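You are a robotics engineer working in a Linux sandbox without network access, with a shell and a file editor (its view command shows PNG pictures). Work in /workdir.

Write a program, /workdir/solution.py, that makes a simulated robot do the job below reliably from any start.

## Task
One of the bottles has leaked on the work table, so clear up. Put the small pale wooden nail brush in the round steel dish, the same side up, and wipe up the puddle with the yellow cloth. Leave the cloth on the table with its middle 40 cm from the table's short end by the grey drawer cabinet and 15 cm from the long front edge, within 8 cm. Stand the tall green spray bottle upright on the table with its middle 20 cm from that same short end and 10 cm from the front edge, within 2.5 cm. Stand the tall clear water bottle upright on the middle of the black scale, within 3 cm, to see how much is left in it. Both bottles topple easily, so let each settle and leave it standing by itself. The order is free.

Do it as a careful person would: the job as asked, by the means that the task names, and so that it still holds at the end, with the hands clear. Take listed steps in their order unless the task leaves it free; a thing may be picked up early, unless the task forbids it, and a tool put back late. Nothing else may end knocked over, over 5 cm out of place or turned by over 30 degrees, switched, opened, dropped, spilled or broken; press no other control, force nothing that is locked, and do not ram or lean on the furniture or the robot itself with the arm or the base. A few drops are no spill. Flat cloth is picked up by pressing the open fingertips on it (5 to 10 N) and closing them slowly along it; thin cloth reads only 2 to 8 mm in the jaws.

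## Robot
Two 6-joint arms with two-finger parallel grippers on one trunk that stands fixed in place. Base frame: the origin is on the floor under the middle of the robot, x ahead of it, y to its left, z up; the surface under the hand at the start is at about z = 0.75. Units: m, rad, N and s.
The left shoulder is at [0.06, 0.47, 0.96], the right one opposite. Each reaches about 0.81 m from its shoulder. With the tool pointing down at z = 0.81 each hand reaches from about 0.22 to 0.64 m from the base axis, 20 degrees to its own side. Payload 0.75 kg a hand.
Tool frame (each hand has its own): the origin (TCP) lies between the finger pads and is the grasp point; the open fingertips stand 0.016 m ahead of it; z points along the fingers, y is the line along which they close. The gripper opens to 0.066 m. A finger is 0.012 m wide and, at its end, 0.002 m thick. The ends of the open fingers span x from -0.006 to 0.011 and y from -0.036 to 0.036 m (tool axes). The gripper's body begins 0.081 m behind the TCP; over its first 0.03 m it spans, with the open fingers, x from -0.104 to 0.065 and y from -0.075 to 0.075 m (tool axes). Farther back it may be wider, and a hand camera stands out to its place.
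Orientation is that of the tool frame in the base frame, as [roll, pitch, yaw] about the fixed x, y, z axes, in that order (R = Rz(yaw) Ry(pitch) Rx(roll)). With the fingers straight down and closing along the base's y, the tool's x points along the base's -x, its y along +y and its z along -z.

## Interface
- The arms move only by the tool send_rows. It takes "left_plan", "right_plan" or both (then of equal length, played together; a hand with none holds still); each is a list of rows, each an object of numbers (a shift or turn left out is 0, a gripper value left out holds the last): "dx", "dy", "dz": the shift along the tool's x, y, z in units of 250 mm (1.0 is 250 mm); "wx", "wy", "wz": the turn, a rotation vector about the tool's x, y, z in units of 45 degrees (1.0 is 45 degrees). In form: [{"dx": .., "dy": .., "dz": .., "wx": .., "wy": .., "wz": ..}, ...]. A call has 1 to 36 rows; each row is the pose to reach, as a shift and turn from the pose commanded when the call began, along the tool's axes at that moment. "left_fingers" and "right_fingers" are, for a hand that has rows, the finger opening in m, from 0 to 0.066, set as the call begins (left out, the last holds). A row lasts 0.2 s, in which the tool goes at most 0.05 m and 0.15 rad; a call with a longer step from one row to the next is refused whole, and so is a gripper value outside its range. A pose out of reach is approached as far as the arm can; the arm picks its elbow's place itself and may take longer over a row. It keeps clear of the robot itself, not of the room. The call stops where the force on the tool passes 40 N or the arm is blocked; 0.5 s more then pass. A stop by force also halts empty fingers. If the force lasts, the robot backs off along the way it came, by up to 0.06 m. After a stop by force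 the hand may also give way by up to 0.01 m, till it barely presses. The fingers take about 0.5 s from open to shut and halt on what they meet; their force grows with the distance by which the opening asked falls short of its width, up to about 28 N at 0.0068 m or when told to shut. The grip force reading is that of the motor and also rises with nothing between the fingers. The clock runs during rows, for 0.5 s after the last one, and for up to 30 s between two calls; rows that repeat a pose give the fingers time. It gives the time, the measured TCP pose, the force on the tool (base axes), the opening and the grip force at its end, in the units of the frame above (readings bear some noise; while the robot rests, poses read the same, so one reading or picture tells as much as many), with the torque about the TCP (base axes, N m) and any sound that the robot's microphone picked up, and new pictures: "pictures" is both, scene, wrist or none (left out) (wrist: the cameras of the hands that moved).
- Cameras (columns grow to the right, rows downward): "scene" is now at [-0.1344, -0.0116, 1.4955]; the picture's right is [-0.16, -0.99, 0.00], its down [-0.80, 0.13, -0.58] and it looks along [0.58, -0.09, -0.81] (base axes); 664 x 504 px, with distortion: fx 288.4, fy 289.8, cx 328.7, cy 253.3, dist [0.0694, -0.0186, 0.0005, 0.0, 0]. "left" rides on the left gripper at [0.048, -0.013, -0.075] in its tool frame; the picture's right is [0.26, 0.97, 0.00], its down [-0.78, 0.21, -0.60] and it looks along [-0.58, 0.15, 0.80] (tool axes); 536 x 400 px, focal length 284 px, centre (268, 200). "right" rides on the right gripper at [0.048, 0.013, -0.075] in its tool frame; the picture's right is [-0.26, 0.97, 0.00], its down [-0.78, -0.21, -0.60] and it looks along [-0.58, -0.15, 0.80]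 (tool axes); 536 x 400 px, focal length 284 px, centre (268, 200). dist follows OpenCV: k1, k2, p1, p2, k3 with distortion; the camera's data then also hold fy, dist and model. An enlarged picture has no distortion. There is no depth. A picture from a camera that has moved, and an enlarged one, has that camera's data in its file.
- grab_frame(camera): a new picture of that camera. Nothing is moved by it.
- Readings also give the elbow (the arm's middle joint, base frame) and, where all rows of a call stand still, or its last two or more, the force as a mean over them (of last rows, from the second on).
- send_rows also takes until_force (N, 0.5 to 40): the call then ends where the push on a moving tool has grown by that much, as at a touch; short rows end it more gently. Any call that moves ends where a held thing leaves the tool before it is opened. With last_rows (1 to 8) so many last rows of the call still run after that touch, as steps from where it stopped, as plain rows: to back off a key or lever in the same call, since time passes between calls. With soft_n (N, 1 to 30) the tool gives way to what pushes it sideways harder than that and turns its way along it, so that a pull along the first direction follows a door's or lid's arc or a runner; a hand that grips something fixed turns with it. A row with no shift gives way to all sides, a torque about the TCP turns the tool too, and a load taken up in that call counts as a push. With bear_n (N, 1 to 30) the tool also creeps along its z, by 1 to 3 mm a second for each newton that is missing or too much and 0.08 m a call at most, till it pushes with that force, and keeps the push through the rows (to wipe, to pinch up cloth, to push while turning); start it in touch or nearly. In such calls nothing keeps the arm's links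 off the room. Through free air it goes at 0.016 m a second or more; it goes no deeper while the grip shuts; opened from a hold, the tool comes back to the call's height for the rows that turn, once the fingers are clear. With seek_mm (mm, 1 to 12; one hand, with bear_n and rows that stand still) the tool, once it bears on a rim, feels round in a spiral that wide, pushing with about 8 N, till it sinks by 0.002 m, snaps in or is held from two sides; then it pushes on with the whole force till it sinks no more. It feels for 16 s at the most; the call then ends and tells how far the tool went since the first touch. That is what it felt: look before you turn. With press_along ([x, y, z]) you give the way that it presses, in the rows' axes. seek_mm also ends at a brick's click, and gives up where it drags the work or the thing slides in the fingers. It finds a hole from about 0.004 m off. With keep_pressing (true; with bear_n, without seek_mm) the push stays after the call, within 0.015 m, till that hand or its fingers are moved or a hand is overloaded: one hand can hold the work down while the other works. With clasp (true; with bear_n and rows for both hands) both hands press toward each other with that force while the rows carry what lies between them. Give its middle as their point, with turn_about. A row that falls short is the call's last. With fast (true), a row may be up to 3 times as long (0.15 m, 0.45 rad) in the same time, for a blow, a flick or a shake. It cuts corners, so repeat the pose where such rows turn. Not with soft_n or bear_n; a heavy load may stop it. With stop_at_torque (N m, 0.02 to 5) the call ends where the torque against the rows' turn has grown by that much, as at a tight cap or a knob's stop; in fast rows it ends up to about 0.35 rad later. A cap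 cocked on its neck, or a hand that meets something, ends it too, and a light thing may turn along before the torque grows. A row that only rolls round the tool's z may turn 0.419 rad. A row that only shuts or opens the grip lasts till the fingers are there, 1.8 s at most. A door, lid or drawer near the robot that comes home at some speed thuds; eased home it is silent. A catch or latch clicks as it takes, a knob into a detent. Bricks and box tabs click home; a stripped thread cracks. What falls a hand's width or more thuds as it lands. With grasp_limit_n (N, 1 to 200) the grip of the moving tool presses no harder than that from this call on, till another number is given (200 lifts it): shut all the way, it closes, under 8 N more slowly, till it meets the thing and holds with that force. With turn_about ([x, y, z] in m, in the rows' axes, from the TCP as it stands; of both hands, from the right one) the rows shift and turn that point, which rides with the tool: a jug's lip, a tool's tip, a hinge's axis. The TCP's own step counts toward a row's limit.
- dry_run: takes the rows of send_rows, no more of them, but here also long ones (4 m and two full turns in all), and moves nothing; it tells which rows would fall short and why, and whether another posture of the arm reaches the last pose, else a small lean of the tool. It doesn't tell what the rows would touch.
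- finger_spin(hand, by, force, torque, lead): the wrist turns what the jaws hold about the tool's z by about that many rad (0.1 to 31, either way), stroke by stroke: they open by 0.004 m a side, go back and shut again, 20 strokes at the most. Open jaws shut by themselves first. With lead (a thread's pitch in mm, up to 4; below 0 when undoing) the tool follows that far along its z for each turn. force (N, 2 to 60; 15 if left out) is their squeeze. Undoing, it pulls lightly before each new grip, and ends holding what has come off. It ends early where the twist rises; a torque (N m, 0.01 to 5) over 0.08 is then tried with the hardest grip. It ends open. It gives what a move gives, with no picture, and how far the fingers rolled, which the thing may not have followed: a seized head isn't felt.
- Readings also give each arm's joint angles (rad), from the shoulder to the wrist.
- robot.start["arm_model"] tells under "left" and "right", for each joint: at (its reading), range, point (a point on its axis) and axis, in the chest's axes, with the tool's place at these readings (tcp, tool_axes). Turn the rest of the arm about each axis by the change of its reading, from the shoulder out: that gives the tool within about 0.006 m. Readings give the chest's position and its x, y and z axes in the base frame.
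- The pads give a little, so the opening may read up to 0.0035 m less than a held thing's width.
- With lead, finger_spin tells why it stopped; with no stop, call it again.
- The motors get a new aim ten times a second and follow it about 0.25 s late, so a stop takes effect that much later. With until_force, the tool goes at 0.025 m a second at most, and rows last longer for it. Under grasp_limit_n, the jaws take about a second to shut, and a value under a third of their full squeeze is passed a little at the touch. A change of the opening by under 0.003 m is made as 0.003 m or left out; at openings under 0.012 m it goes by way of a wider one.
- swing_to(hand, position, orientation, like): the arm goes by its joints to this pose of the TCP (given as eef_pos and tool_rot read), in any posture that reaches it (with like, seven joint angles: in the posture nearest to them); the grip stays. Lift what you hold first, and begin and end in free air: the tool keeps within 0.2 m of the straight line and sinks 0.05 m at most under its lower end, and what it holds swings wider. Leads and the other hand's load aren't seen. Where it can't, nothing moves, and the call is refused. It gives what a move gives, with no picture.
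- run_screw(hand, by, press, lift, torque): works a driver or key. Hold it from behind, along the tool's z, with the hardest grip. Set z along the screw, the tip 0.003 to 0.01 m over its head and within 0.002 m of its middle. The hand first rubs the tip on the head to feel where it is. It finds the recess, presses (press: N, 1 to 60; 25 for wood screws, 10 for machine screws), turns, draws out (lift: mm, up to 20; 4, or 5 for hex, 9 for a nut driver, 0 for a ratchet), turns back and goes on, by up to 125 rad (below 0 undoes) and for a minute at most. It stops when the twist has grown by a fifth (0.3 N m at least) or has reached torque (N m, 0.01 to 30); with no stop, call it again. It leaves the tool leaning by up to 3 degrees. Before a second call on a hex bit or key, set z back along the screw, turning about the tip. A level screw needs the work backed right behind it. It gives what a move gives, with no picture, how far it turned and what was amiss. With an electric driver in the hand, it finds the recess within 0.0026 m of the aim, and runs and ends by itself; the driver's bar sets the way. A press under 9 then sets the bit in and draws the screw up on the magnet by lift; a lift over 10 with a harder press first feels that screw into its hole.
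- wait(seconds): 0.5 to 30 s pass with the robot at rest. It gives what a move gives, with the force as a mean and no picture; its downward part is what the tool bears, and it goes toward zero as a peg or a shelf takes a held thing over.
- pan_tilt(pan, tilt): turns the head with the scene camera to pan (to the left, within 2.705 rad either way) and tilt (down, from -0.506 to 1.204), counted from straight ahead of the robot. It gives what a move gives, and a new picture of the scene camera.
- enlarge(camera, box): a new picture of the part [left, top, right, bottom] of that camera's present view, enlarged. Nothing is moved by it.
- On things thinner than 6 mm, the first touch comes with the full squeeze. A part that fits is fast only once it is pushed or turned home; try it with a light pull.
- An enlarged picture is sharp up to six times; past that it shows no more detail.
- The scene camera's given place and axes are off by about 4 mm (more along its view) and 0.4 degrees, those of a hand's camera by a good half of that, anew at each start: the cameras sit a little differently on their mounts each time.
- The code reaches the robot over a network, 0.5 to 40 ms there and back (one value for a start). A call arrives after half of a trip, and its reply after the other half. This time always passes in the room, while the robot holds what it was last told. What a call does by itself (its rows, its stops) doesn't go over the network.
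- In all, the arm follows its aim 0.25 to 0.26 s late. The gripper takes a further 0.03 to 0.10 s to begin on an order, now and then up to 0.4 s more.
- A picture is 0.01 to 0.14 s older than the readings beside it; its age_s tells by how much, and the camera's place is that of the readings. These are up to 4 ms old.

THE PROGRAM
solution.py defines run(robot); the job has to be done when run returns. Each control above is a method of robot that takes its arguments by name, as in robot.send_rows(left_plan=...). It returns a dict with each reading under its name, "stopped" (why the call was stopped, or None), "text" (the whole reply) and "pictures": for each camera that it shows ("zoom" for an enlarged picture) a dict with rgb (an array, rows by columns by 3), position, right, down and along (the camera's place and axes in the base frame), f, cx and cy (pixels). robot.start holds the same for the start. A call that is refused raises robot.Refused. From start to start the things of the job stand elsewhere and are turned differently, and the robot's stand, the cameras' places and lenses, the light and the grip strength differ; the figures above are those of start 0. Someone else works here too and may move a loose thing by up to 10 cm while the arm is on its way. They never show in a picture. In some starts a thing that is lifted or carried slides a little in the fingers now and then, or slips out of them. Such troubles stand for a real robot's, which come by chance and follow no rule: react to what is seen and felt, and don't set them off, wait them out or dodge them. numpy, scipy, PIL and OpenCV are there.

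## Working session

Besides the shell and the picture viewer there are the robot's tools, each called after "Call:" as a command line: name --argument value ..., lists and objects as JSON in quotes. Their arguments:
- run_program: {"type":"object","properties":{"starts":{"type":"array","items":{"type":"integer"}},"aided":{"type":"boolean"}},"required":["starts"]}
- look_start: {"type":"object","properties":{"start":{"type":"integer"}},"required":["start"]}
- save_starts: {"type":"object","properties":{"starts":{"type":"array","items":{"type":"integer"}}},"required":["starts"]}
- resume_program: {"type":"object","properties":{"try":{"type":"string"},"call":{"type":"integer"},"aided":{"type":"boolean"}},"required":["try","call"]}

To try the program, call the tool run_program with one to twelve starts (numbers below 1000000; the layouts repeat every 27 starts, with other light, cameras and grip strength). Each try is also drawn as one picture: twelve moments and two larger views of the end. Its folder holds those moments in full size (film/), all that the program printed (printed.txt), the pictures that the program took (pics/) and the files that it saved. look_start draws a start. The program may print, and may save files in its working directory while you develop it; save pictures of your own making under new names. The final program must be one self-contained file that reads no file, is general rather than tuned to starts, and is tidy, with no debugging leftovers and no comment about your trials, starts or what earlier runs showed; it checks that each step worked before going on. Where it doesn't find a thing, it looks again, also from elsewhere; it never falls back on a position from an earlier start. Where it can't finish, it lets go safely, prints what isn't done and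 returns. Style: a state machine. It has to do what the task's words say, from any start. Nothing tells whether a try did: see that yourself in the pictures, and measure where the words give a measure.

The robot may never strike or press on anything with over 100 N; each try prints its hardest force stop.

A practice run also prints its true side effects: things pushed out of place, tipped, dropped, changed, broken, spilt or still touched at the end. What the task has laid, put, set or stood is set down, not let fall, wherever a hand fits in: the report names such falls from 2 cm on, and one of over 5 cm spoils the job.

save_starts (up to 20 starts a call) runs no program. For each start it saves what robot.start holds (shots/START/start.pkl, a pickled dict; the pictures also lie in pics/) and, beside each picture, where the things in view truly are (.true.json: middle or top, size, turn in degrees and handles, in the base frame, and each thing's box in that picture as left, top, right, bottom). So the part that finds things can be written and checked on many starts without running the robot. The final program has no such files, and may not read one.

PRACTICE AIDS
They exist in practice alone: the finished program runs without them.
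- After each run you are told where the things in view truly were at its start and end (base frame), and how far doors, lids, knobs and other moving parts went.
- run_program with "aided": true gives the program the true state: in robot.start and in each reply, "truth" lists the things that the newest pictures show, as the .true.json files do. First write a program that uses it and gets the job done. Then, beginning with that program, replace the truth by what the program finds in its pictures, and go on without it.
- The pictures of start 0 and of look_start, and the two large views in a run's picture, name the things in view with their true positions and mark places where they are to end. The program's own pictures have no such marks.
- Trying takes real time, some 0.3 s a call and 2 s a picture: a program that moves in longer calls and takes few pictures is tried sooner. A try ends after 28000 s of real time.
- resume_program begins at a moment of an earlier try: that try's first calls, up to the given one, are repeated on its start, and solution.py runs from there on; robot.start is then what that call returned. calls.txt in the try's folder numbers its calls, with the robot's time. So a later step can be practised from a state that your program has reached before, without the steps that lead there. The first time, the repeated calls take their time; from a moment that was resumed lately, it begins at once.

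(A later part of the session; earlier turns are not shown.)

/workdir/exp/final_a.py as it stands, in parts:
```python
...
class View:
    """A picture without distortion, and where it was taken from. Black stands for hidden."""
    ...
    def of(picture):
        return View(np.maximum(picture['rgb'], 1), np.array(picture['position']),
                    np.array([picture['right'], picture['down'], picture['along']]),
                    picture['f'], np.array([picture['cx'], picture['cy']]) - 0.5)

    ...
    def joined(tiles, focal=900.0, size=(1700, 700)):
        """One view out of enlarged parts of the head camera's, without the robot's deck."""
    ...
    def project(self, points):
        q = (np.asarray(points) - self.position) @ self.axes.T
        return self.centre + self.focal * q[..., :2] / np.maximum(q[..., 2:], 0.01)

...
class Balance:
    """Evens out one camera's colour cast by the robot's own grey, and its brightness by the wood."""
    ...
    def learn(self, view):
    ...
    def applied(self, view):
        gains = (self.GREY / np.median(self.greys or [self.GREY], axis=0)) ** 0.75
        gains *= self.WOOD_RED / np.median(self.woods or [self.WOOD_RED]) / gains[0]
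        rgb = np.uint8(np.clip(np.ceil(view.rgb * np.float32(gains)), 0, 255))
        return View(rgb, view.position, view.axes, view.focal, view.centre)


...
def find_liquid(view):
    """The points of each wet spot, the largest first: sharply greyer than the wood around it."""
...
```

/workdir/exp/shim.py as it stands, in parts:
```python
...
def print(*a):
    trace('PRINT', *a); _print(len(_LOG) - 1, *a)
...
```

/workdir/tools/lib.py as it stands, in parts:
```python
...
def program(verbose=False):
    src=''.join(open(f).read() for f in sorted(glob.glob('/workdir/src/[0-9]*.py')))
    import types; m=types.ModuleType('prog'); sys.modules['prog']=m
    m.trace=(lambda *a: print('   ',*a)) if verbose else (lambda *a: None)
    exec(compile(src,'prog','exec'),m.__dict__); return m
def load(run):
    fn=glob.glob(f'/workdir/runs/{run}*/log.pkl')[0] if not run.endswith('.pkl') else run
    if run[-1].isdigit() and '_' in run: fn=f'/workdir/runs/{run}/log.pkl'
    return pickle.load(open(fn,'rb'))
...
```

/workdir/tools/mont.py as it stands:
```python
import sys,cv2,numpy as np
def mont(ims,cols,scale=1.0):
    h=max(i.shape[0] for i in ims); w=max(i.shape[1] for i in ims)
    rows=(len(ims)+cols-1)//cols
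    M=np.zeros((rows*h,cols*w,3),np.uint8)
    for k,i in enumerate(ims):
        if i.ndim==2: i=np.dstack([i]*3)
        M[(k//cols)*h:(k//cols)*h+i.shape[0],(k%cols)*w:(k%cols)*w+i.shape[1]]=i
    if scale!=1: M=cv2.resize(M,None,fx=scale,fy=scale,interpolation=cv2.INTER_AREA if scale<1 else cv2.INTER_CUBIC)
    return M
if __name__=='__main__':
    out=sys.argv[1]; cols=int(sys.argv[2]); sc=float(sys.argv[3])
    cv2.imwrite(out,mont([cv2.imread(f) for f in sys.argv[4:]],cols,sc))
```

View /workdir/v/a.png

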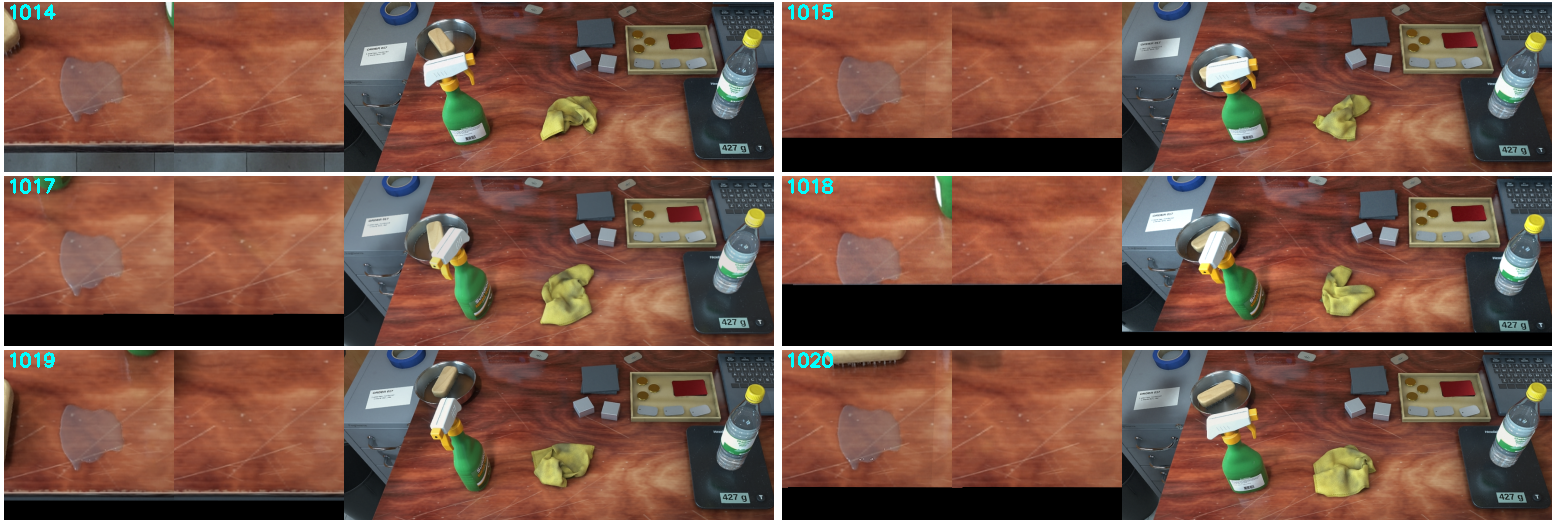

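View /workdir/runs/028_start1018/film.png

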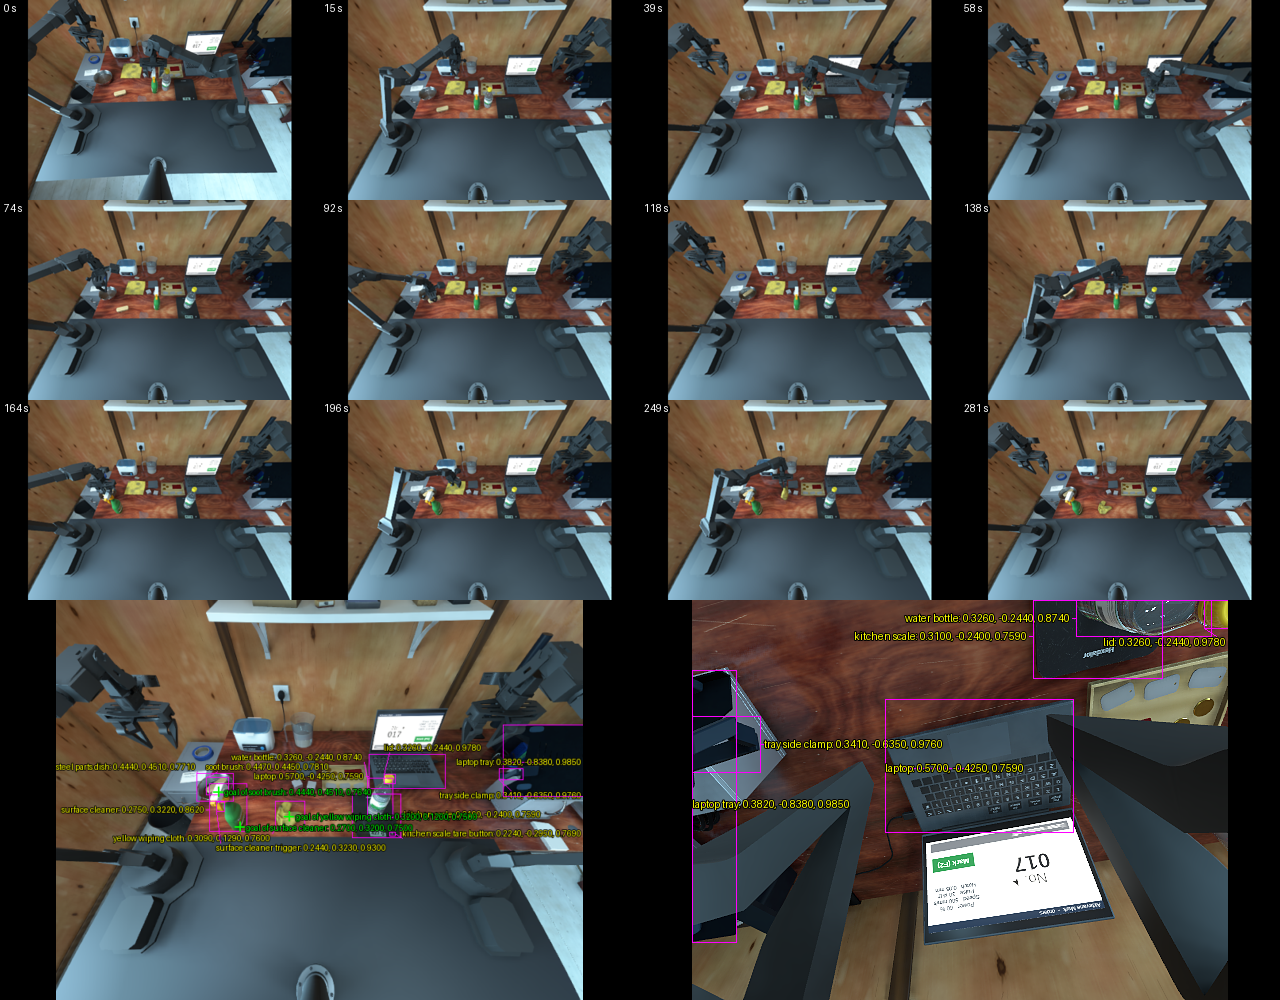

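Call:
run_program --starts '[1021,1022,1023,1024,1025,1026,1043]'

```text
start 1021: the program ran to its end; ended at 263 s after 273 calls; force stops 0; side effects: none; picture: runs/029_start1021/film.png
truly, at the start (base frame, m): soot brush middle [0.299, 0.185, 0.767], turned 116.0 degrees; dish top [0.532, 0.394, 0.764], turned -154.0 degrees; yellow wiping cloth middle [0.548, 0.178, 0.751], its own corners [[0.459, 0.271, 0.751], [0.454, 0.094, 0.752], [0.631, 0.087, 0.751], [0.637, 0.264, 0.751]], 100% lying open; work table front strip top [0.3, -0.09, 0.75], turned -90.0 degrees; surface cleaner middle [0.381, 0.091, 0.862], turned 0.0 degrees; water bottle middle [0.34, -0.13, 0.856], turned -90.0 degrees; kitchen scale pan top [0.328, -0.29, 0.768], turned -90.0 degrees; lid middle [0.34, -0.13, 0.96], turned -90.0 degrees; surface cleaner trigger middle [0.35, 0.091, 0.93], turned to -0.0 degrees (shut 0.0, open 20.0); steel parts dish middle [0.532, 0.394, 0.771], turned -154.0 degrees; aluminium block middle [0.484, 0.043, 0.76], turned -63.0 degrees; aluminium block middle [0.472, -0.025, 0.76], turned -101.0 degrees; steel tag middle [0.477, -0.117, 0.755], turned -99.0 degrees; kitchen scale middle [0.31, -0.29, 0.759], turned -90.0 degrees; steel tag middle [0.477, -0.183, 0.755], turned -84.0 degrees; brass disc middle [0.527, -0.107, 0.755], turned -90.0 degrees
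truly, at the end (base frame, m): soot brush middle [0.534, 0.391, 0.781], turned 135.0 degrees; dish top [0.532, 0.394, 0.764], turned -154.0 degrees; yellow wiping cloth middle [0.313, 0.05, 0.761], its own corners [[0.303, 0.111, 0.751], [0.259, 0.02, 0.751], [0.342, 0.035, 0.752], [0.285, 0.062, 0.751]], 29% lying open; work table front strip top [0.3, -0.09, 0.75], turned -90.0 degrees; surface cleaner middle [0.278, 0.27, 0.862], turned 1.0 degrees; water bottle middle [0.323, -0.294, 0.874], turned -90.0 degrees; lid middle [0.323, -0.294, 0.978], turned -90.0 degrees; surface cleaner trigger middle [0.247, 0.269, 0.93], turned to -0.0 degrees (shut 0.0, open 20.0); tray side clamp middle [0.34, -0.685, 0.976], slid to 0.0 (shut 0.0, open 0.064); kitchen scale tare button middle [0.224, -0.345, 0.769], slid to -0.0 (shut 0.0, open 0.002); kitchen scale middle [0.31, -0.29, 0.759], turned -90.0 degrees; steel parts dish middle [0.532, 0.394, 0.771], turned -154.0 degrees; laptop middle [0.57, -0.475, 0.759], turned -90.0 degrees; steel tag middle [0.477, -0.249, 0.755], turned -73.0 degrees
truly, parts that move: surface cleaner trigger turns from 0 (shut) to 20 (open) degrees: -0 at the start, -0 to -0 on the way, -0 at the end; kitchen scale tare button slides from 0 (shut) to 2 (open) mm: -0 at the start, -0 to -0 on the way, -0 at the end; tray side clamp slides from 0 (shut) to 64 (open) mm: 0 at the start, 0 to 0 on the way, 0 at the end; bath start button slides from 0 (shut) to 2 (open) mm: -0 at the start, -0 to -0 on the way, -0 at the end; bath lid turns from 0 (shut) to 100 (open) degrees: -0 at the start, -0 to -0 on the way, -0 at the end
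The job is done.

start 1022: the program ran to its end; ended at 267 s after 274 calls; force stops 0; side effects: none; picture: runs/029_start1022/film.png
truly, at the start (base frame, m): soot brush middle [0.428, 0.252, 0.767], turned -12.0 degrees; dish top [0.669, 0.41, 0.764], turned 98.0 degrees; yellow wiping cloth middle [0.648, 0.178, 0.751], its own corners [[0.559, 0.271, 0.751], [0.554, 0.094, 0.752], [0.731, 0.087, 0.751], [0.737, 0.264, 0.751]], 100% lying open; work table front strip top [0.4, -0.09, 0.75], turned -90.0 degrees; surface cleaner middle [0.494, 0.084, 0.862], turned 0.0 degrees; water bottle middle [0.44, -0.13, 0.856], turned -90.0 degrees; kitchen scale pan top [0.428, -0.29, 0.768], turned -90.0 degrees; lid middle [0.44, -0.13, 0.96], turned -90.0 degrees; surface cleaner trigger middle [0.463, 0.084, 0.93], turned to -0.0 degrees (shut 0.0, open 20.0); kitchen scale middle [0.41, -0.29, 0.759], turned -90.0 degrees; aluminium block middle [0.572, -0.025, 0.76], turned -101.0 degrees; steel parts dish middle [0.669, 0.41, 0.771], turned 98.0 degrees; steel tag middle [0.577, -0.117, 0.755], turned -99.0 degrees; kitchen scale tare button middle [0.324, -0.345, 0.769], slid to -0.0 (shut 0.0, open 0.002); steel tag middle [0.577, -0.183, 0.755], turned -84.0 degrees; aluminium block middle [0.584, 0.043, 0.76], turned -63.0 degrees
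truly, at the end (base frame, m): soot brush middle [0.664, 0.414, 0.781], turned -10.0 degrees; dish top [0.669, 0.41, 0.764], turned 99.0 degrees; yellow wiping cloth middle [0.385, 0.071, 0.763], its own corners [[0.372, 0.101, 0.751], [0.379, 0.029, 0.752], [0.418, 0.061, 0.751], [0.37, 0.117, 0.752]], 22% lying open; work table front strip top [0.4, -0.09, 0.75], turned -90.0 degrees; surface cleaner middle [0.375, 0.275, 0.862], turned 0.0 degrees; water bottle middle [0.424, -0.295, 0.874], turned -92.0 degrees; kitchen scale pan top [0.428, -0.29, 0.768], turned -90.0 degrees; lid middle [0.424, -0.295, 0.978], turned -92.0 degrees; surface cleaner trigger middle [0.344, 0.275, 0.93], turned to -0.0 degrees (shut 0.0, open 20.0); tray side clamp middle [0.44, -0.685, 0.976], slid to 0.0 (shut 0.0, open 0.064); kitchen scale tare button middle [0.324, -0.345, 0.769], slid to -0.0 (shut 0.0, open 0.002); kitchen scale middle [0.41, -0.29, 0.759], turned -90.0 degrees
truly, parts that move: surface cleaner trigger turns from 0 (shut) to 20 (open) degrees: -0 at the start, -0 to -0 on the way, -0 at the end; kitchen scale tare button slides from 0 (shut) to 2 (open) mm: -0 at the start, -0 to -0 on the way, -0 at the end; tray side clamp slides from 0 (shut) to 64 (open) mm: 0 at the start, 0 to 0 on the way, 0 at the end; bath start button slides from 0 (shut) to 2 (open) mm: -0 at the start, -0 to -0 on the way, -0 at the end; bath lid turns from 0 (shut) to 100 (open) degrees: -0 at the start, -0 to -0 on the way, -0 at the end; top drawer slides from 0 (shut) to 315 (open) mm: 0 at the start, 0 to 0 on the way, 0 at the end
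The job is done.

start 1023: the program ran to its end; ended at 321 s after 353 calls; force stops 0; side effects: none; picture: runs/029_start1023/film.png
truly, at the start (base frame, m): soot brush middle [0.52, 0.074, 0.767], turned 99.0 degrees; dish top [0.696, 0.408, 0.764], turned 11.0 degrees; yellow wiping cloth middle [0.648, 0.178, 0.751], its own corners [[0.559, 0.271, 0.751], [0.554, 0.094, 0.752], [0.731, 0.087, 0.751], [0.737, 0.264, 0.751]], 100% lying open; work table front strip top [0.4, -0.09, 0.75], turned -90.0 degrees; surface cleaner middle [0.419, -0.057, 0.862], turned 0.0 degrees; water bottle middle [0.44, -0.13, 0.856], turned -90.0 degrees; kitchen scale pan top [0.428, -0.29, 0.768], turned -90.0 degrees; surface cleaner trigger middle [0.389, -0.057, 0.93], turned to -0.0 degrees (shut 0.0, open 20.0); lid middle [0.44, -0.13, 0.96], turned -90.0 degrees; kitchen scale middle [0.41, -0.29, 0.759], turned -90.0 degrees; kitchen scale tare button middle [0.324, -0.345, 0.769], slid to -0.0 (shut 0.0, open 0.002); aluminium block middle [0.572, -0.025, 0.76], turned -101.0 degrees; steel tag middle [0.577, -0.117, 0.755], turned -99.0 degrees; steel tag middle [0.577, -0.183, 0.755], turned -84.0 degrees
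truly, at the end (base frame, m): soot brush middle [0.698, 0.405, 0.781], turned 172.0 degrees; dish top [0.695, 0.408, 0.764], turned 11.0 degrees; yellow wiping cloth middle [0.441, 0.083, 0.76], its own corners [[0.39, 0.086, 0.753], [0.427, 0.073, 0.754], [0.494, 0.061, 0.751], [0.423, 0.119, 0.751]], 25% lying open; work table front strip top [0.4, -0.09, 0.75], turned -90.0 degrees; surface cleaner middle [0.376, 0.27, 0.862], turned 102.0 degrees; water bottle middle [0.427, -0.294, 0.874], turned -107.0 degrees; kitchen scale pan top [0.428, -0.29, 0.768], turned -90.0 degrees; lid middle [0.427, -0.294, 0.978], turned -107.0 degrees; surface cleaner trigger middle [0.382, 0.24, 0.93], turned to -0.0 degrees (shut 0.0, open 20.0); tray side clamp middle [0.44, -0.685, 0.976], slid to 0.0 (shut 0.0, open 0.064); kitchen scale tare button middle [0.324, -0.345, 0.769], slid to -0.0 (shut 0.0, open 0.002); kitchen scale middle [0.41, -0.29, 0.759], turned -90.0 degrees
truly, parts that move: surface cleaner trigger turns from 0 (shut) to 20 (open) degrees: -0 at the start, -0 to -0 on the way, -0 at the end; kitchen scale tare button slides from 0 (shut) to 2 (open) mm: -0 at the start, -0 to -0 on the way, -0 at the end; tray side clamp slides from 0 (shut) to 64 (open) mm: 0 at the start, 0 to 0 on the way, 0 at the end; bath start button slides from 0 (shut) to 2 (open) mm: -0 at the start, -0 to -0 on the way, -0 at the end; bath lid turns from 0 (shut) to 100 (open) degrees: -0 at the start, -0 to -0 on the way, -0 at the end; top drawer slides from 0 (shut) to 315 (open) mm: 0 at the start, 0 to 0 on the way, 0 at the end
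The job is done.

start 1024: the program ran to its end; ended at 313 s after 318 calls; force stops 0; side effects: none; picture: runs/029_start1024/film.png
truly, at the start (base frame, m): soot brush middle [0.357, 0.288, 0.767], turned 175.0 degrees; dish top [0.578, 0.386, 0.764], turned -65.0 degrees; yellow wiping cloth middle [0.598, 0.178, 0.751], its own corners [[0.509, 0.271, 0.751], [0.504, 0.094, 0.752], [0.681, 0.087, 0.751], [0.687, 0.264, 0.751]], 100% lying open; work table front strip top [0.35, -0.09, 0.75], turned -90.0 degrees; surface cleaner middle [0.419, -0.013, 0.862], turned 0.0 degrees; water bottle middle [0.39, -0.13, 0.856], turned -90.0 degrees; kitchen scale pan top [0.378, -0.29, 0.768], turned -90.0 degrees; surface cleaner trigger middle [0.388, -0.013, 0.93], turned to -0.0 degrees (shut 0.0, open 20.0); lid middle [0.39, -0.13, 0.96], turned -90.0 degrees; aluminium block middle [0.522, -0.025, 0.76], turned -101.0 degrees; steel tag middle [0.527, -0.117, 0.755], turned -99.0 degrees; aluminium block middle [0.534, 0.043, 0.76], turned -63.0 degrees; steel tag middle [0.527, -0.183, 0.755], turned -84.0 degrees; kitchen scale middle [0.36, -0.29, 0.759], turned -90.0 degrees; steel parts dish middle [0.578, 0.386, 0.771], turned -65.0 degrees; brass disc middle [0.577, -0.107, 0.755], turned -90.0 degrees
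truly, at the end (base frame, m): soot brush middle [0.57, 0.387, 0.781], turned 176.0 degrees; dish top [0.578, 0.386, 0.764], turned -65.0 degrees; yellow wiping cloth middle [0.368, 0.084, 0.761], its own corners [[0.328, 0.089, 0.751], [0.337, 0.037, 0.759], [0.417, 0.028, 0.751], [0.351, 0.1, 0.754]], 22% lying open; work table front strip top [0.35, -0.09, 0.75], turned -90.0 degrees; surface cleaner middle [0.327, 0.27, 0.862], turned 108.0 degrees; water bottle middle [0.378, -0.29, 0.874], turned -90.0 degrees; kitchen scale pan top [0.378, -0.29, 0.768], turned -90.0 degrees; lid middle [0.378, -0.29, 0.978], turned -90.0 degrees; surface cleaner trigger middle [0.336, 0.24, 0.93], turned to -0.0 degrees (shut 0.0, open 20.0); tray side clamp middle [0.391, -0.685, 0.976], slid to 0.0 (shut 0.0, open 0.064); kitchen scale tare button middle [0.274, -0.345, 0.769], slid to -0.0 (shut 0.0, open 0.002); kitchen scale middle [0.36, -0.29, 0.759], turned -90.0 degrees; steel parts dish middle [0.578, 0.386, 0.771], turned -65.0 degrees
truly, parts that move: surface cleaner trigger turns from 0 (shut) to 20 (open) degrees: -0 at the start, -0 to -0 on the way, -0 at the end; tray side clamp slides from 0 (shut) to 64 (open) mm: 0 at the start, 0 to 0 on the way, 0 at the end; kitchen scale tare button slides from 0 (shut) to 2 (open) mm: -0 at the start, -0 to -0 on the way, -0 at the end; bath start button slides from 0 (shut) to 2 (open) mm: -0 at the start, -0 to -0 on the way, -0 at the end; bath lid turns from 0 (shut) to 100 (open) degrees: -0 at the start, -0 to -0 on the way, -0 at the end
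The job is done.

start 1025: the program ran to its end; ended at 291 s after 276 calls; force stops 0; side effects: none; picture: runs/029_start1025/film.png
truly, at the start (base frame, m): soot brush middle [0.383, 0.302, 0.767], turned -18.0 degrees; dish top [0.486, 0.46, 0.764], turned 95.0 degrees; yellow wiping cloth middle [0.598, 0.228, 0.751], its own corners [[0.509, 0.321, 0.751], [0.504, 0.144, 0.752], [0.681, 0.137, 0.751], [0.687, 0.314, 0.751]], 100% lying open; work table front strip top [0.35, -0.04, 0.75], turned -90.0 degrees; surface cleaner middle [0.419, 0.084, 0.862], turned 0.0 degrees; water bottle middle [0.39, -0.08, 0.856], turned -90.0 degrees; kitchen scale pan top [0.378, -0.24, 0.768], turned -90.0 degrees; lid middle [0.39, -0.08, 0.96], turned -90.0 degrees; surface cleaner trigger middle [0.388, 0.084, 0.93], turned to -0.0 degrees (shut 0.0, open 20.0); steel parts dish middle [0.486, 0.46, 0.771], turned 95.0 degrees; kitchen scale middle [0.36, -0.24, 0.759], turned -90.0 degrees; aluminium block middle [0.522, 0.025, 0.76], turned -101.0 degrees; steel tag middle [0.527, -0.067, 0.755], turned -99.0 degrees; kitchen scale tare button middle [0.274, -0.295, 0.769], slid to -0.0 (shut 0.0, open 0.002); aluminium block middle [0.534, 0.093, 0.76], turned -63.0 degrees; steel tag middle [0.527, -0.133, 0.755], turned -84.0 degrees
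truly, at the end (base frame, m): soot brush middle [0.487, 0.463, 0.781], turned -18.0 degrees; dish top [0.486, 0.46, 0.764], turned 95.0 degrees; yellow wiping cloth middle [0.359, 0.105, 0.762], its own corners [[0.353, 0.164, 0.753], [0.299, 0.084, 0.751], [0.453, 0.089, 0.751], [0.326, 0.084, 0.751]], 28% lying open; work table front strip top [0.35, -0.04, 0.75], turned -90.0 degrees; surface cleaner middle [0.318, 0.326, 0.862], turned 1.0 degrees; water bottle middle [0.373, -0.239, 0.874], turned -93.0 degrees; surface cleaner trigger middle [0.287, 0.326, 0.93], turned to -0.0 degrees (shut 0.0, open 20.0); tray side clamp middle [0.391, -0.635, 0.976], slid to 0.0 (shut 0.0, open 0.064); lid middle [0.373, -0.239, 0.978], turned -93.0 degrees; steel parts dish middle [0.486, 0.46, 0.771], turned 95.0 degrees; kitchen scale tare button middle [0.274, -0.295, 0.769], slid to -0.0 (shut 0.0, open 0.002); kitchen scale middle [0.36, -0.24, 0.759], turned -90.0 degrees; laptop tray middle [0.432, -0.838, 0.985], turned to -0.0 degrees (shut 0.0, open 40.0)
truly, parts that move: surface cleaner trigger turns from 0 (shut) to 20 (open) degrees: -0 at the start, -0 to -0 on the way, -0 at the end; kitchen scale tare button slides from 0 (shut) to 2 (open) mm: -0 at the start, -0 to -0 on the way, -0 at the end; tray side clamp slides from 0 (shut) to 64 (open) mm: 0 at the start, 0 to 0 on the way, 0 at the end; laptop tray turns from 0 (shut) to 40 (open) degrees: -0 at the start, -0 to -0 on the way, -0 at the end; bath start button slides from 0 (shut) to 2 (open) mm: -0 at the start, -0 to -0 on the way, -0 at the end; bath lid turns from 0 (shut) to 100 (open) degrees: -0 at the start, -0 to -0 on the way, -0 at the end
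The job is done.

start 1026: the program ran to its end; ended at 328 s after 332 calls; force stops 0; side effects: none; picture: runs/029_start1026/film.png
truly, at the start (base frame, m): soot brush middle [0.438, 0.143, 0.767], turned 25.0 degrees; dish top [0.614, 0.338, 0.764], turned 39.0 degrees; yellow wiping cloth middle [0.598, 0.128, 0.751], its own corners [[0.509, 0.221, 0.751], [0.504, 0.044, 0.752], [0.681, 0.037, 0.751], [0.687, 0.214, 0.751]], 100% lying open; work table front strip top [0.35, -0.14, 0.75], turned -90.0 degrees; surface cleaner middle [0.37, -0.065, 0.862], turned 0.0 degrees; water bottle middle [0.39, -0.18, 0.856], turned -90.0 degrees; kitchen scale pan top [0.378, -0.34, 0.768], turned -90.0 degrees; surface cleaner trigger middle [0.339, -0.065, 0.93], turned to -0.0 degrees (shut 0.0, open 20.0); lid middle [0.39, -0.18, 0.96], turned -90.0 degrees; aluminium block middle [0.534, -0.007, 0.76], turned -63.0 degrees; steel parts dish middle [0.614, 0.338, 0.771], turned 39.0 degrees; aluminium block middle [0.522, -0.075, 0.76], turned -101.0 degrees; kitchen scale middle [0.36, -0.34, 0.759], turned -90.0 degrees; steel tag middle [0.527, -0.167, 0.755], turned -99.0 degrees; slate coaster middle [0.635, -0.045, 0.759], turned -84.0 degrees; slate coaster middle [0.635, -0.045, 0.753], turned -93.0 degrees
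truly, at the end (base frame, m): soot brush middle [0.617, 0.344, 0.781], turned 7.0 degrees; dish top [0.614, 0.338, 0.764], turned 39.0 degrees; yellow wiping cloth middle [0.364, 0.037, 0.76], its own corners [[0.294, 0.111, 0.751], [0.347, -0.005, 0.752], [0.445, -0.003, 0.751], [0.372, 0.045, 0.751]], 37% lying open; work table front strip top [0.35, -0.14, 0.75], turned -90.0 degrees; surface cleaner middle [0.326, 0.223, 0.862], turned 104.0 degrees; water bottle middle [0.371, -0.342, 0.874], turned -90.0 degrees; lid middle [0.371, -0.342, 0.978], turned -90.0 degrees; surface cleaner trigger middle [0.334, 0.193, 0.93], turned to -0.0 degrees (shut 0.0, open 20.0); tray side clamp middle [0.391, -0.735, 0.976], slid to 0.0 (shut 0.0, open 0.064); kitchen scale tare button middle [0.274, -0.395, 0.769], slid to -0.0 (shut 0.0, open 0.002); kitchen scale middle [0.36, -0.34, 0.759], turned -90.0 degrees
truly, parts that move: surface cleaner trigger turns from 0 (shut) to 20 (open) degrees: -0 at the start, -0 to -0 on the way, -0 at the end; kitchen scale tare button slides from 0 (shut) to 2 (open) mm: -0 at the start, -0 to -0 on the way, -0 at the end; tray side clamp slides from 0 (shut) to 64 (open) mm: 0 at the start, 0 to 0 on the way, 0 at the end; bath start button slides from 0 (shut) to 2 (open) mm: -0 at the start, -0 to -0 on the way, -0 at the end; bath lid turns from 0 (shut) to 100 (open) degrees: -0 at the start, -0 to -0 on the way, -0 at the end
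The job is done.

start 1043: the program ran to its end; ended at 264 s after 284 calls; force stops 0; side effects: none; picture: runs/029_start1043/film.png
truly, at the start (base frame, m): soot brush middle [0.289, 0.212, 0.767], turned 165.0 degrees; dish top [0.508, 0.397, 0.764], turned -150.0 degrees; yellow wiping cloth middle [0.548, 0.178, 0.751], its own corners [[0.459, 0.271, 0.751], [0.454, 0.094, 0.752], [0.631, 0.087, 0.751], [0.637, 0.264, 0.751]], 100% lying open; work table front strip top [0.3, -0.09, 0.75], turned -90.0 degrees; surface cleaner middle [0.369, 0.018, 0.862], turned 0.0 degrees; water bottle middle [0.34, -0.13, 0.856], turned -90.0 degrees; kitchen scale pan top [0.328, -0.29, 0.768], turned -90.0 degrees; surface cleaner trigger middle [0.338, 0.018, 0.93], turned to -0.0 degrees (shut 0.0, open 20.0); lid middle [0.34, -0.13, 0.96], turned -90.0 degrees; aluminium block middle [0.472, -0.025, 0.76], turned -101.0 degrees; steel parts dish middle [0.508, 0.397, 0.771], turned -150.0 degrees; steel tag middle [0.477, -0.117, 0.755], turned -99.0 degrees; aluminium block middle [0.484, 0.043, 0.76], turned -63.0 degrees; brass disc middle [0.527, -0.107, 0.755], turned -90.0 degrees; steel tag middle [0.477, -0.183, 0.755], turned -84.0 degrees; brass disc middle [0.553, -0.137, 0.755], turned -90.0 degrees
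truly, at the end (base frame, m): soot brush middle [0.506, 0.402, 0.781], turned 164.0 degrees; dish top [0.508, 0.397, 0.764], turned -150.0 degrees; yellow wiping cloth middle [0.312, 0.101, 0.763], its own corners [[0.27, 0.13, 0.753], [0.305, 0.05, 0.752], [0.401, 0.096, 0.751], [0.286, 0.097, 0.752]], 30% lying open; work table front strip top [0.3, -0.09, 0.75], turned -90.0 degrees; surface cleaner middle [0.277, 0.272, 0.862], turned 0.0 degrees; water bottle middle [0.319, -0.294, 0.874], turned -90.0 degrees; lid middle [0.319, -0.294, 0.978], turned -90.0 degrees; surface cleaner trigger middle [0.247, 0.272, 0.93], turned to -0.0 degrees (shut 0.0, open 20.0); tray side clamp middle [0.34, -0.685, 0.976], slid to 0.0 (shut 0.0, open 0.064); kitchen scale tare button middle [0.224, -0.345, 0.769], slid to -0.0 (shut 0.0, open 0.002); kitchen scale middle [0.31, -0.29, 0.759], turned -90.0 degrees; steel parts dish middle [0.508, 0.397, 0.771], turned -150.0 degrees; laptop middle [0.57, -0.475, 0.759], turned -90.0 degrees; steel tag middle [0.477, -0.249, 0.755], turned -73.0 degrees; laptop lid middle [0.707, -0.475, 0.874], turned to 106.0 degrees (shut 0.0, open 120.0)
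truly, parts that move: surface cleaner trigger turns from 0 (shut) to 20 (open) degrees: -0 at the start, -0 to -0 on the way, -0 at the end; tray side clamp slides from 0 (shut) to 64 (open) mm: 0 at the start, 0 to 0 on the way, 0 at the end; kitchen scale tare button slides from 0 (shut) to 2 (open) mm: -0 at the start, -0 to -0 on the way, -0 at the end; laptop lid turns from 0 (shut) to 120 (open) degrees: 106 at the start, 106 to 106 on the way, 106 at the end; bath start button slides from 0 (shut) to 2 (open) mm: -0 at the start, -0 to -0 on the way, -0 at the end; bath lid turns from 0 (shut) to 100 (open) degrees: -0 at the start, -0 to -0 on the way, -0 at the end
The job is done.
```

```bash
cd /workdir && python tools/ends.py 029; for d in runs/029_*; do echo == $d; cat $d/printed.txt; done; for s in 028_start1018 029_start1021 029_start1043; do echo == $s; ls runs/$s/pics/*.png | xargs -n1 basename | sort -n | tail -24 | tr '\n' ' '; echo; tail -3 runs/$s/calls.txt | cut -c1-160; done; cat tools/puddles.py; cat tools/lib.py | head -60
```

```text
== runs/029_start1021
The job is done.
== runs/029_start1022
The job is done.
== runs/029_start1023
The job is done.
== runs/029_start1024
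The job is done.
== runs/029_start1025
The job is done.
== runs/029_start1026
The job is done.
== runs/029_start1043
The job is done.
== 028_start1018
248_zoom.png 251_left.png 252_zoom.png 253_zoom.png 254_zoom.png 264_zoom.png 265_zoom.png 266_zoom.png 268_left.png 271_left.png 272_zoom.png 273_zoom.png 274_zoom.png 279_left.png 289_left.png 303_zoom.png 304_zoom.png 305_zoom.png 307_left.png 317_zoom.png 318_zoom.png 319_zoom.png 321_left.png 324_left.png 
289 277.2 s send_rows
290 277.2 s grab_frame
291 281.2 s send_rows
== 029_start1021
235_left.png 236_zoom.png 237_zoom.png 238_zoom.png 240_left.png 241_zoom.png 242_zoom.png 243_zoom.png 255_zoom.png 256_zoom.png 257_zoom.png 259_left.png 260_zoom.png 261_zoom.png 262_zoom.png 266_left.png 275_left.png 289_zoom.png 290_zoom.png 291_zoom.png 293_left.png 304_zoom.png 305_zoom.png 306_zoom.png 
271 262.8 s enlarge
272 262.8 s enlarge
273 262.8 s enlarge
== 029_start1043
242_left.png 243_zoom.png 244_zoom.png 245_zoom.png 248_left.png 249_zoom.png 250_zoom.png 251_zoom.png 261_zoom.png 262_zoom.png 263_zoom.png 266_left.png 267_zoom.png 268_zoom.png 269_zoom.png 275_left.png 286_left.png 300_zoom.png 301_zoom.png 302_zoom.png 304_left.png 315_zoom.png 316_zoom.png 317_zoom.png 
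282 264.2 s enlarge
283 264.2 s enlarge
284 264.2 s enlarge
# before / cloth held aside / end views of the puddle's place, from the pictures a try took
import sys,os,json,glob; sys.path.insert(0,'/workdir/tools')
from lib import *
P=program()
def view(fn):
    d=json.load(open(fn[:-4]+'.json')); d=d.get('camera',d) if isinstance(d.get('camera'),dict) else d
    return P.View.of(dict(rgb=cv2.imread(fn)[...,::-1].copy(),position=d['position'],right=d['right'],down=d['down'],along=d['along'],f=d['f'],cx=d['cx'],cy=d['cy']))
ims=[]
for run in sorted(r for r in os.listdir('/workdir/runs') if r[:3] in sys.argv[1:] or r in sys.argv[1:]):
    z=sorted(glob.glob(f'/workdir/runs/{run}/pics/*_zoom.png'),key=lambda f:int(os.path.basename(f).split('_')[0]))
    H=[P.View.joined([view(f) for f in z[i:i+3]]) for i in (0,len(z)-6,len(z)-3)]
    B=P.Balance(); B.learn(view(sorted(glob.glob(f'/workdir/runs/{run}/pics/*_scene.png'))[1])); H=[B.applied(h) for h in H]
    s=P.find_liquid(H[0]); c=s[0].mean(axis=0) if s else np.array([0.29,0.05,0.75])
    g=c+np.stack(np.meshgrid(np.linspace(.1,-.1,170),np.linspace(.1,-.1,170),[0],indexing='ij'),-1)[:,:,0]
    im=np.hstack([h.sample(h.rgb,g)[...,::-1] for h in H]).copy(); cv2.putText(im,run[9:],(3,16),0,0.6,(255,255,0),2)
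    ims.append(cv2.copyMakeBorder(im,2,2,4,4,cv2.BORDER_CONSTANT,value=(255,255,255)))
cv2.imwrite('/workdir/v/a.png',mont(ims,3,1.0))
import sys,glob,pickle,numpy as np,cv2
sys.path.insert(0,'/workdir/tools')
from mont import mont
def program(verbose=False):
    src=''.join(open(f).read() for f in sorted(glob.glob('/workdir/src/[0-9]*.py')))
    import types; m=types.ModuleType('prog'); sys.modules['prog']=m
    m.trace=(lambda *a: print('   ',*a)) if verbose else (lambda *a: None)
    exec(compile(src,'prog','exec'),m.__dict__); return m
def load(run):
    fn=glob.glob(f'/workdir/runs/{run}*/log.pkl')[0] if not run.endswith('.pkl') else run
    if run[-1].isdigit() and '_' in run: fn=f'/workdir/runs/{run}/log.pkl'
    return pickle.load(open(fn,'rb'))
def pic(p):
    if 'rgb' not in p: p['rgb']=cv2.imdecode(p['jpg'],1)
    return p
def head(P,log,i):
    "joined head view ending at call i"
    assert all(log[j][0]=='enlarge' for j in (i-2,i-1,i)), [log[j][0] for j in (i-2,i-1,i)]
    B=P.Balance(); B.learn(P.View.of(pic(next(e for e in log if e[0]=='pan_tilt')[2]['pictures']['scene'])))
    return B.applied(P.View.joined([P.View.of(pic(log[j][2]['pictures']['zoom'])) for j in (i-2,i-1,i)]))
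def heads(log):
    out=[];n=0
    for i,e in enumerate(log):
        n=n+1 if e[0]=='enlarge' else 0
        if n and n%3==0: out.append(i)
    return out
def truth(log,i):
    T={}
    for n,k,o in log[:i+1]:
        tr=o.get('truth')
        for t in (tr['things'] if isinstance(tr,dict) else tr or []): T[t['name']]=t
    return T
def save(name,rgb): cv2.imwrite(f'/workdir/v/{name}.png',np.ascontiguousarray(rgb[...,::-1]))
```

View /workdir/v/a.png

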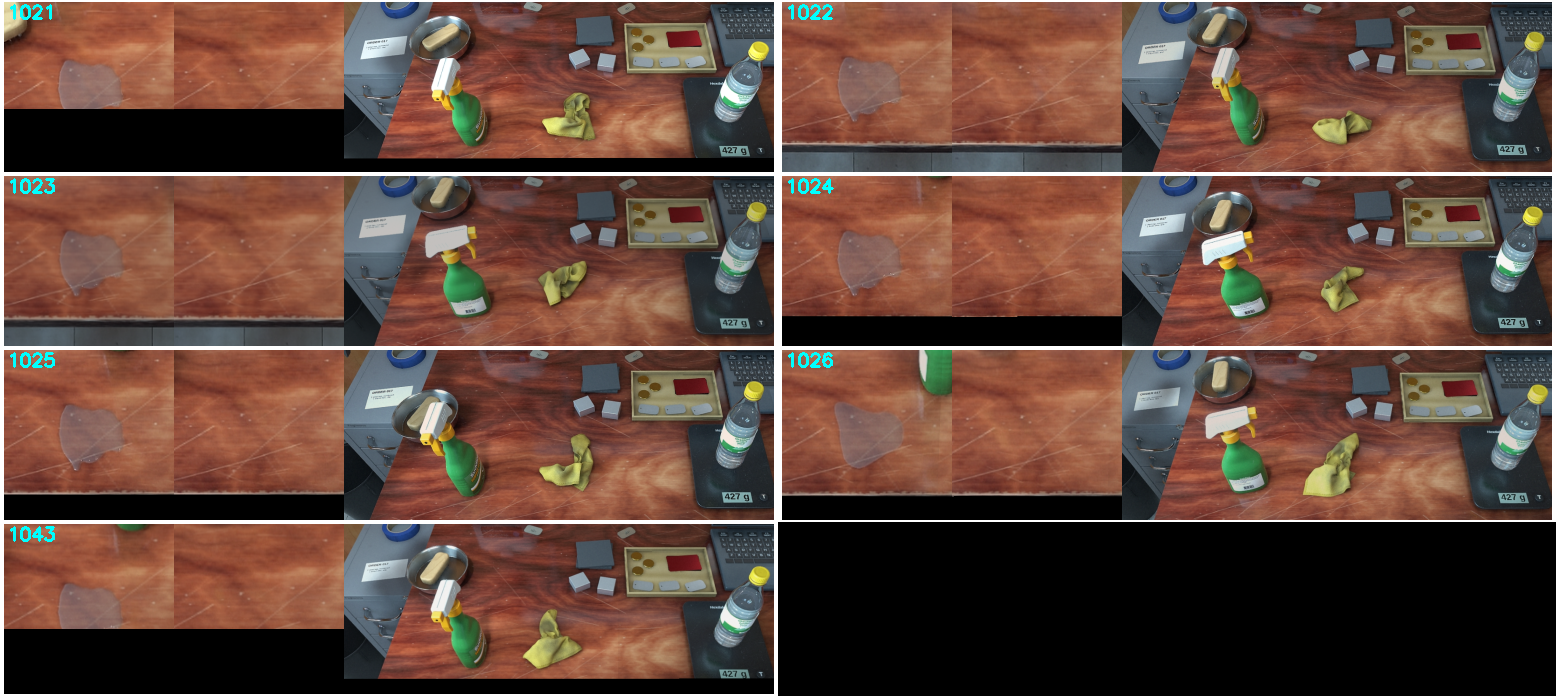

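```bash
cd /workdir && cat > tools/tip.py <<'E'
import sys,json; sys.path.insert(0,'/workdir/tools')
from lib import *
P=program()
def view(fn):
    d=json.load(open(fn[:-4]+'.json')); d=d.get('camera',d) if isinstance(d.get('camera'),dict) else d
    return P.View.of(dict(rgb=cv2.imread(fn)[...,::-1].copy(),position=d['position'],right=d['right'],down=d['down'],along=d['along'],f=d['f'],cx=d['cx'],cy=d['cy']))
ims=[]
for run,ns in (('028_start1018',(289,307,321)),('029_start1021',(266,275,293)),('029_start1043',(275,286,304))):
    z=sorted(glob.glob(f'/workdir/runs/{run}/pics/*_zoom.png'),key=lambda f:int(os.path.basename(f).split('_')[0])) if (os:=__import__('os')) else 0
    B=P.Balance(); B.learn(view(sorted(glob.glob(f'/workdir/runs/{run}/pics/*_scene.png'))[1]))
    s=P.find_liquid(B.applied(P.View.joined([view(f) for f in z[:3]])))[0]
    print(run,s.min(0),s.max(0))
    for n in ns:
        v=view(f'/workdir/runs/{run}/pics/{n}_left.png'); im=v.rgb[...,::-1].copy()
        lo,hi=s.min(0)-[.035,.01,0],s.max(0)+[.01,.01,0]
        q=np.array([[lo[0],lo[1],.75],[hi[0],lo[1],.75],[hi[0],hi[1],.75],[lo[0],hi[1],.75]])
        cv2.polylines(im,[v.project(q).astype(np.int32)],True,(255,255,0),1); cv2.putText(im,f'{run[9:]} {n}',(3,16),0,0.6,(255,255,0),2)
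        ims.append(im)
cv2.imwrite('/workdir/v/b.png',mont(ims,3,1.0))
E
python tools/tip.py
```

```text
028_start1018 [0.224 0.083 0.75 ] [0.282 0.157 0.75 ]
029_start1021 [0.224 0.033 0.75 ] [0.279 0.107 0.75 ]
029_start1043 [0.224 0.026 0.75 ] [0.274 0.099 0.75 ]
```

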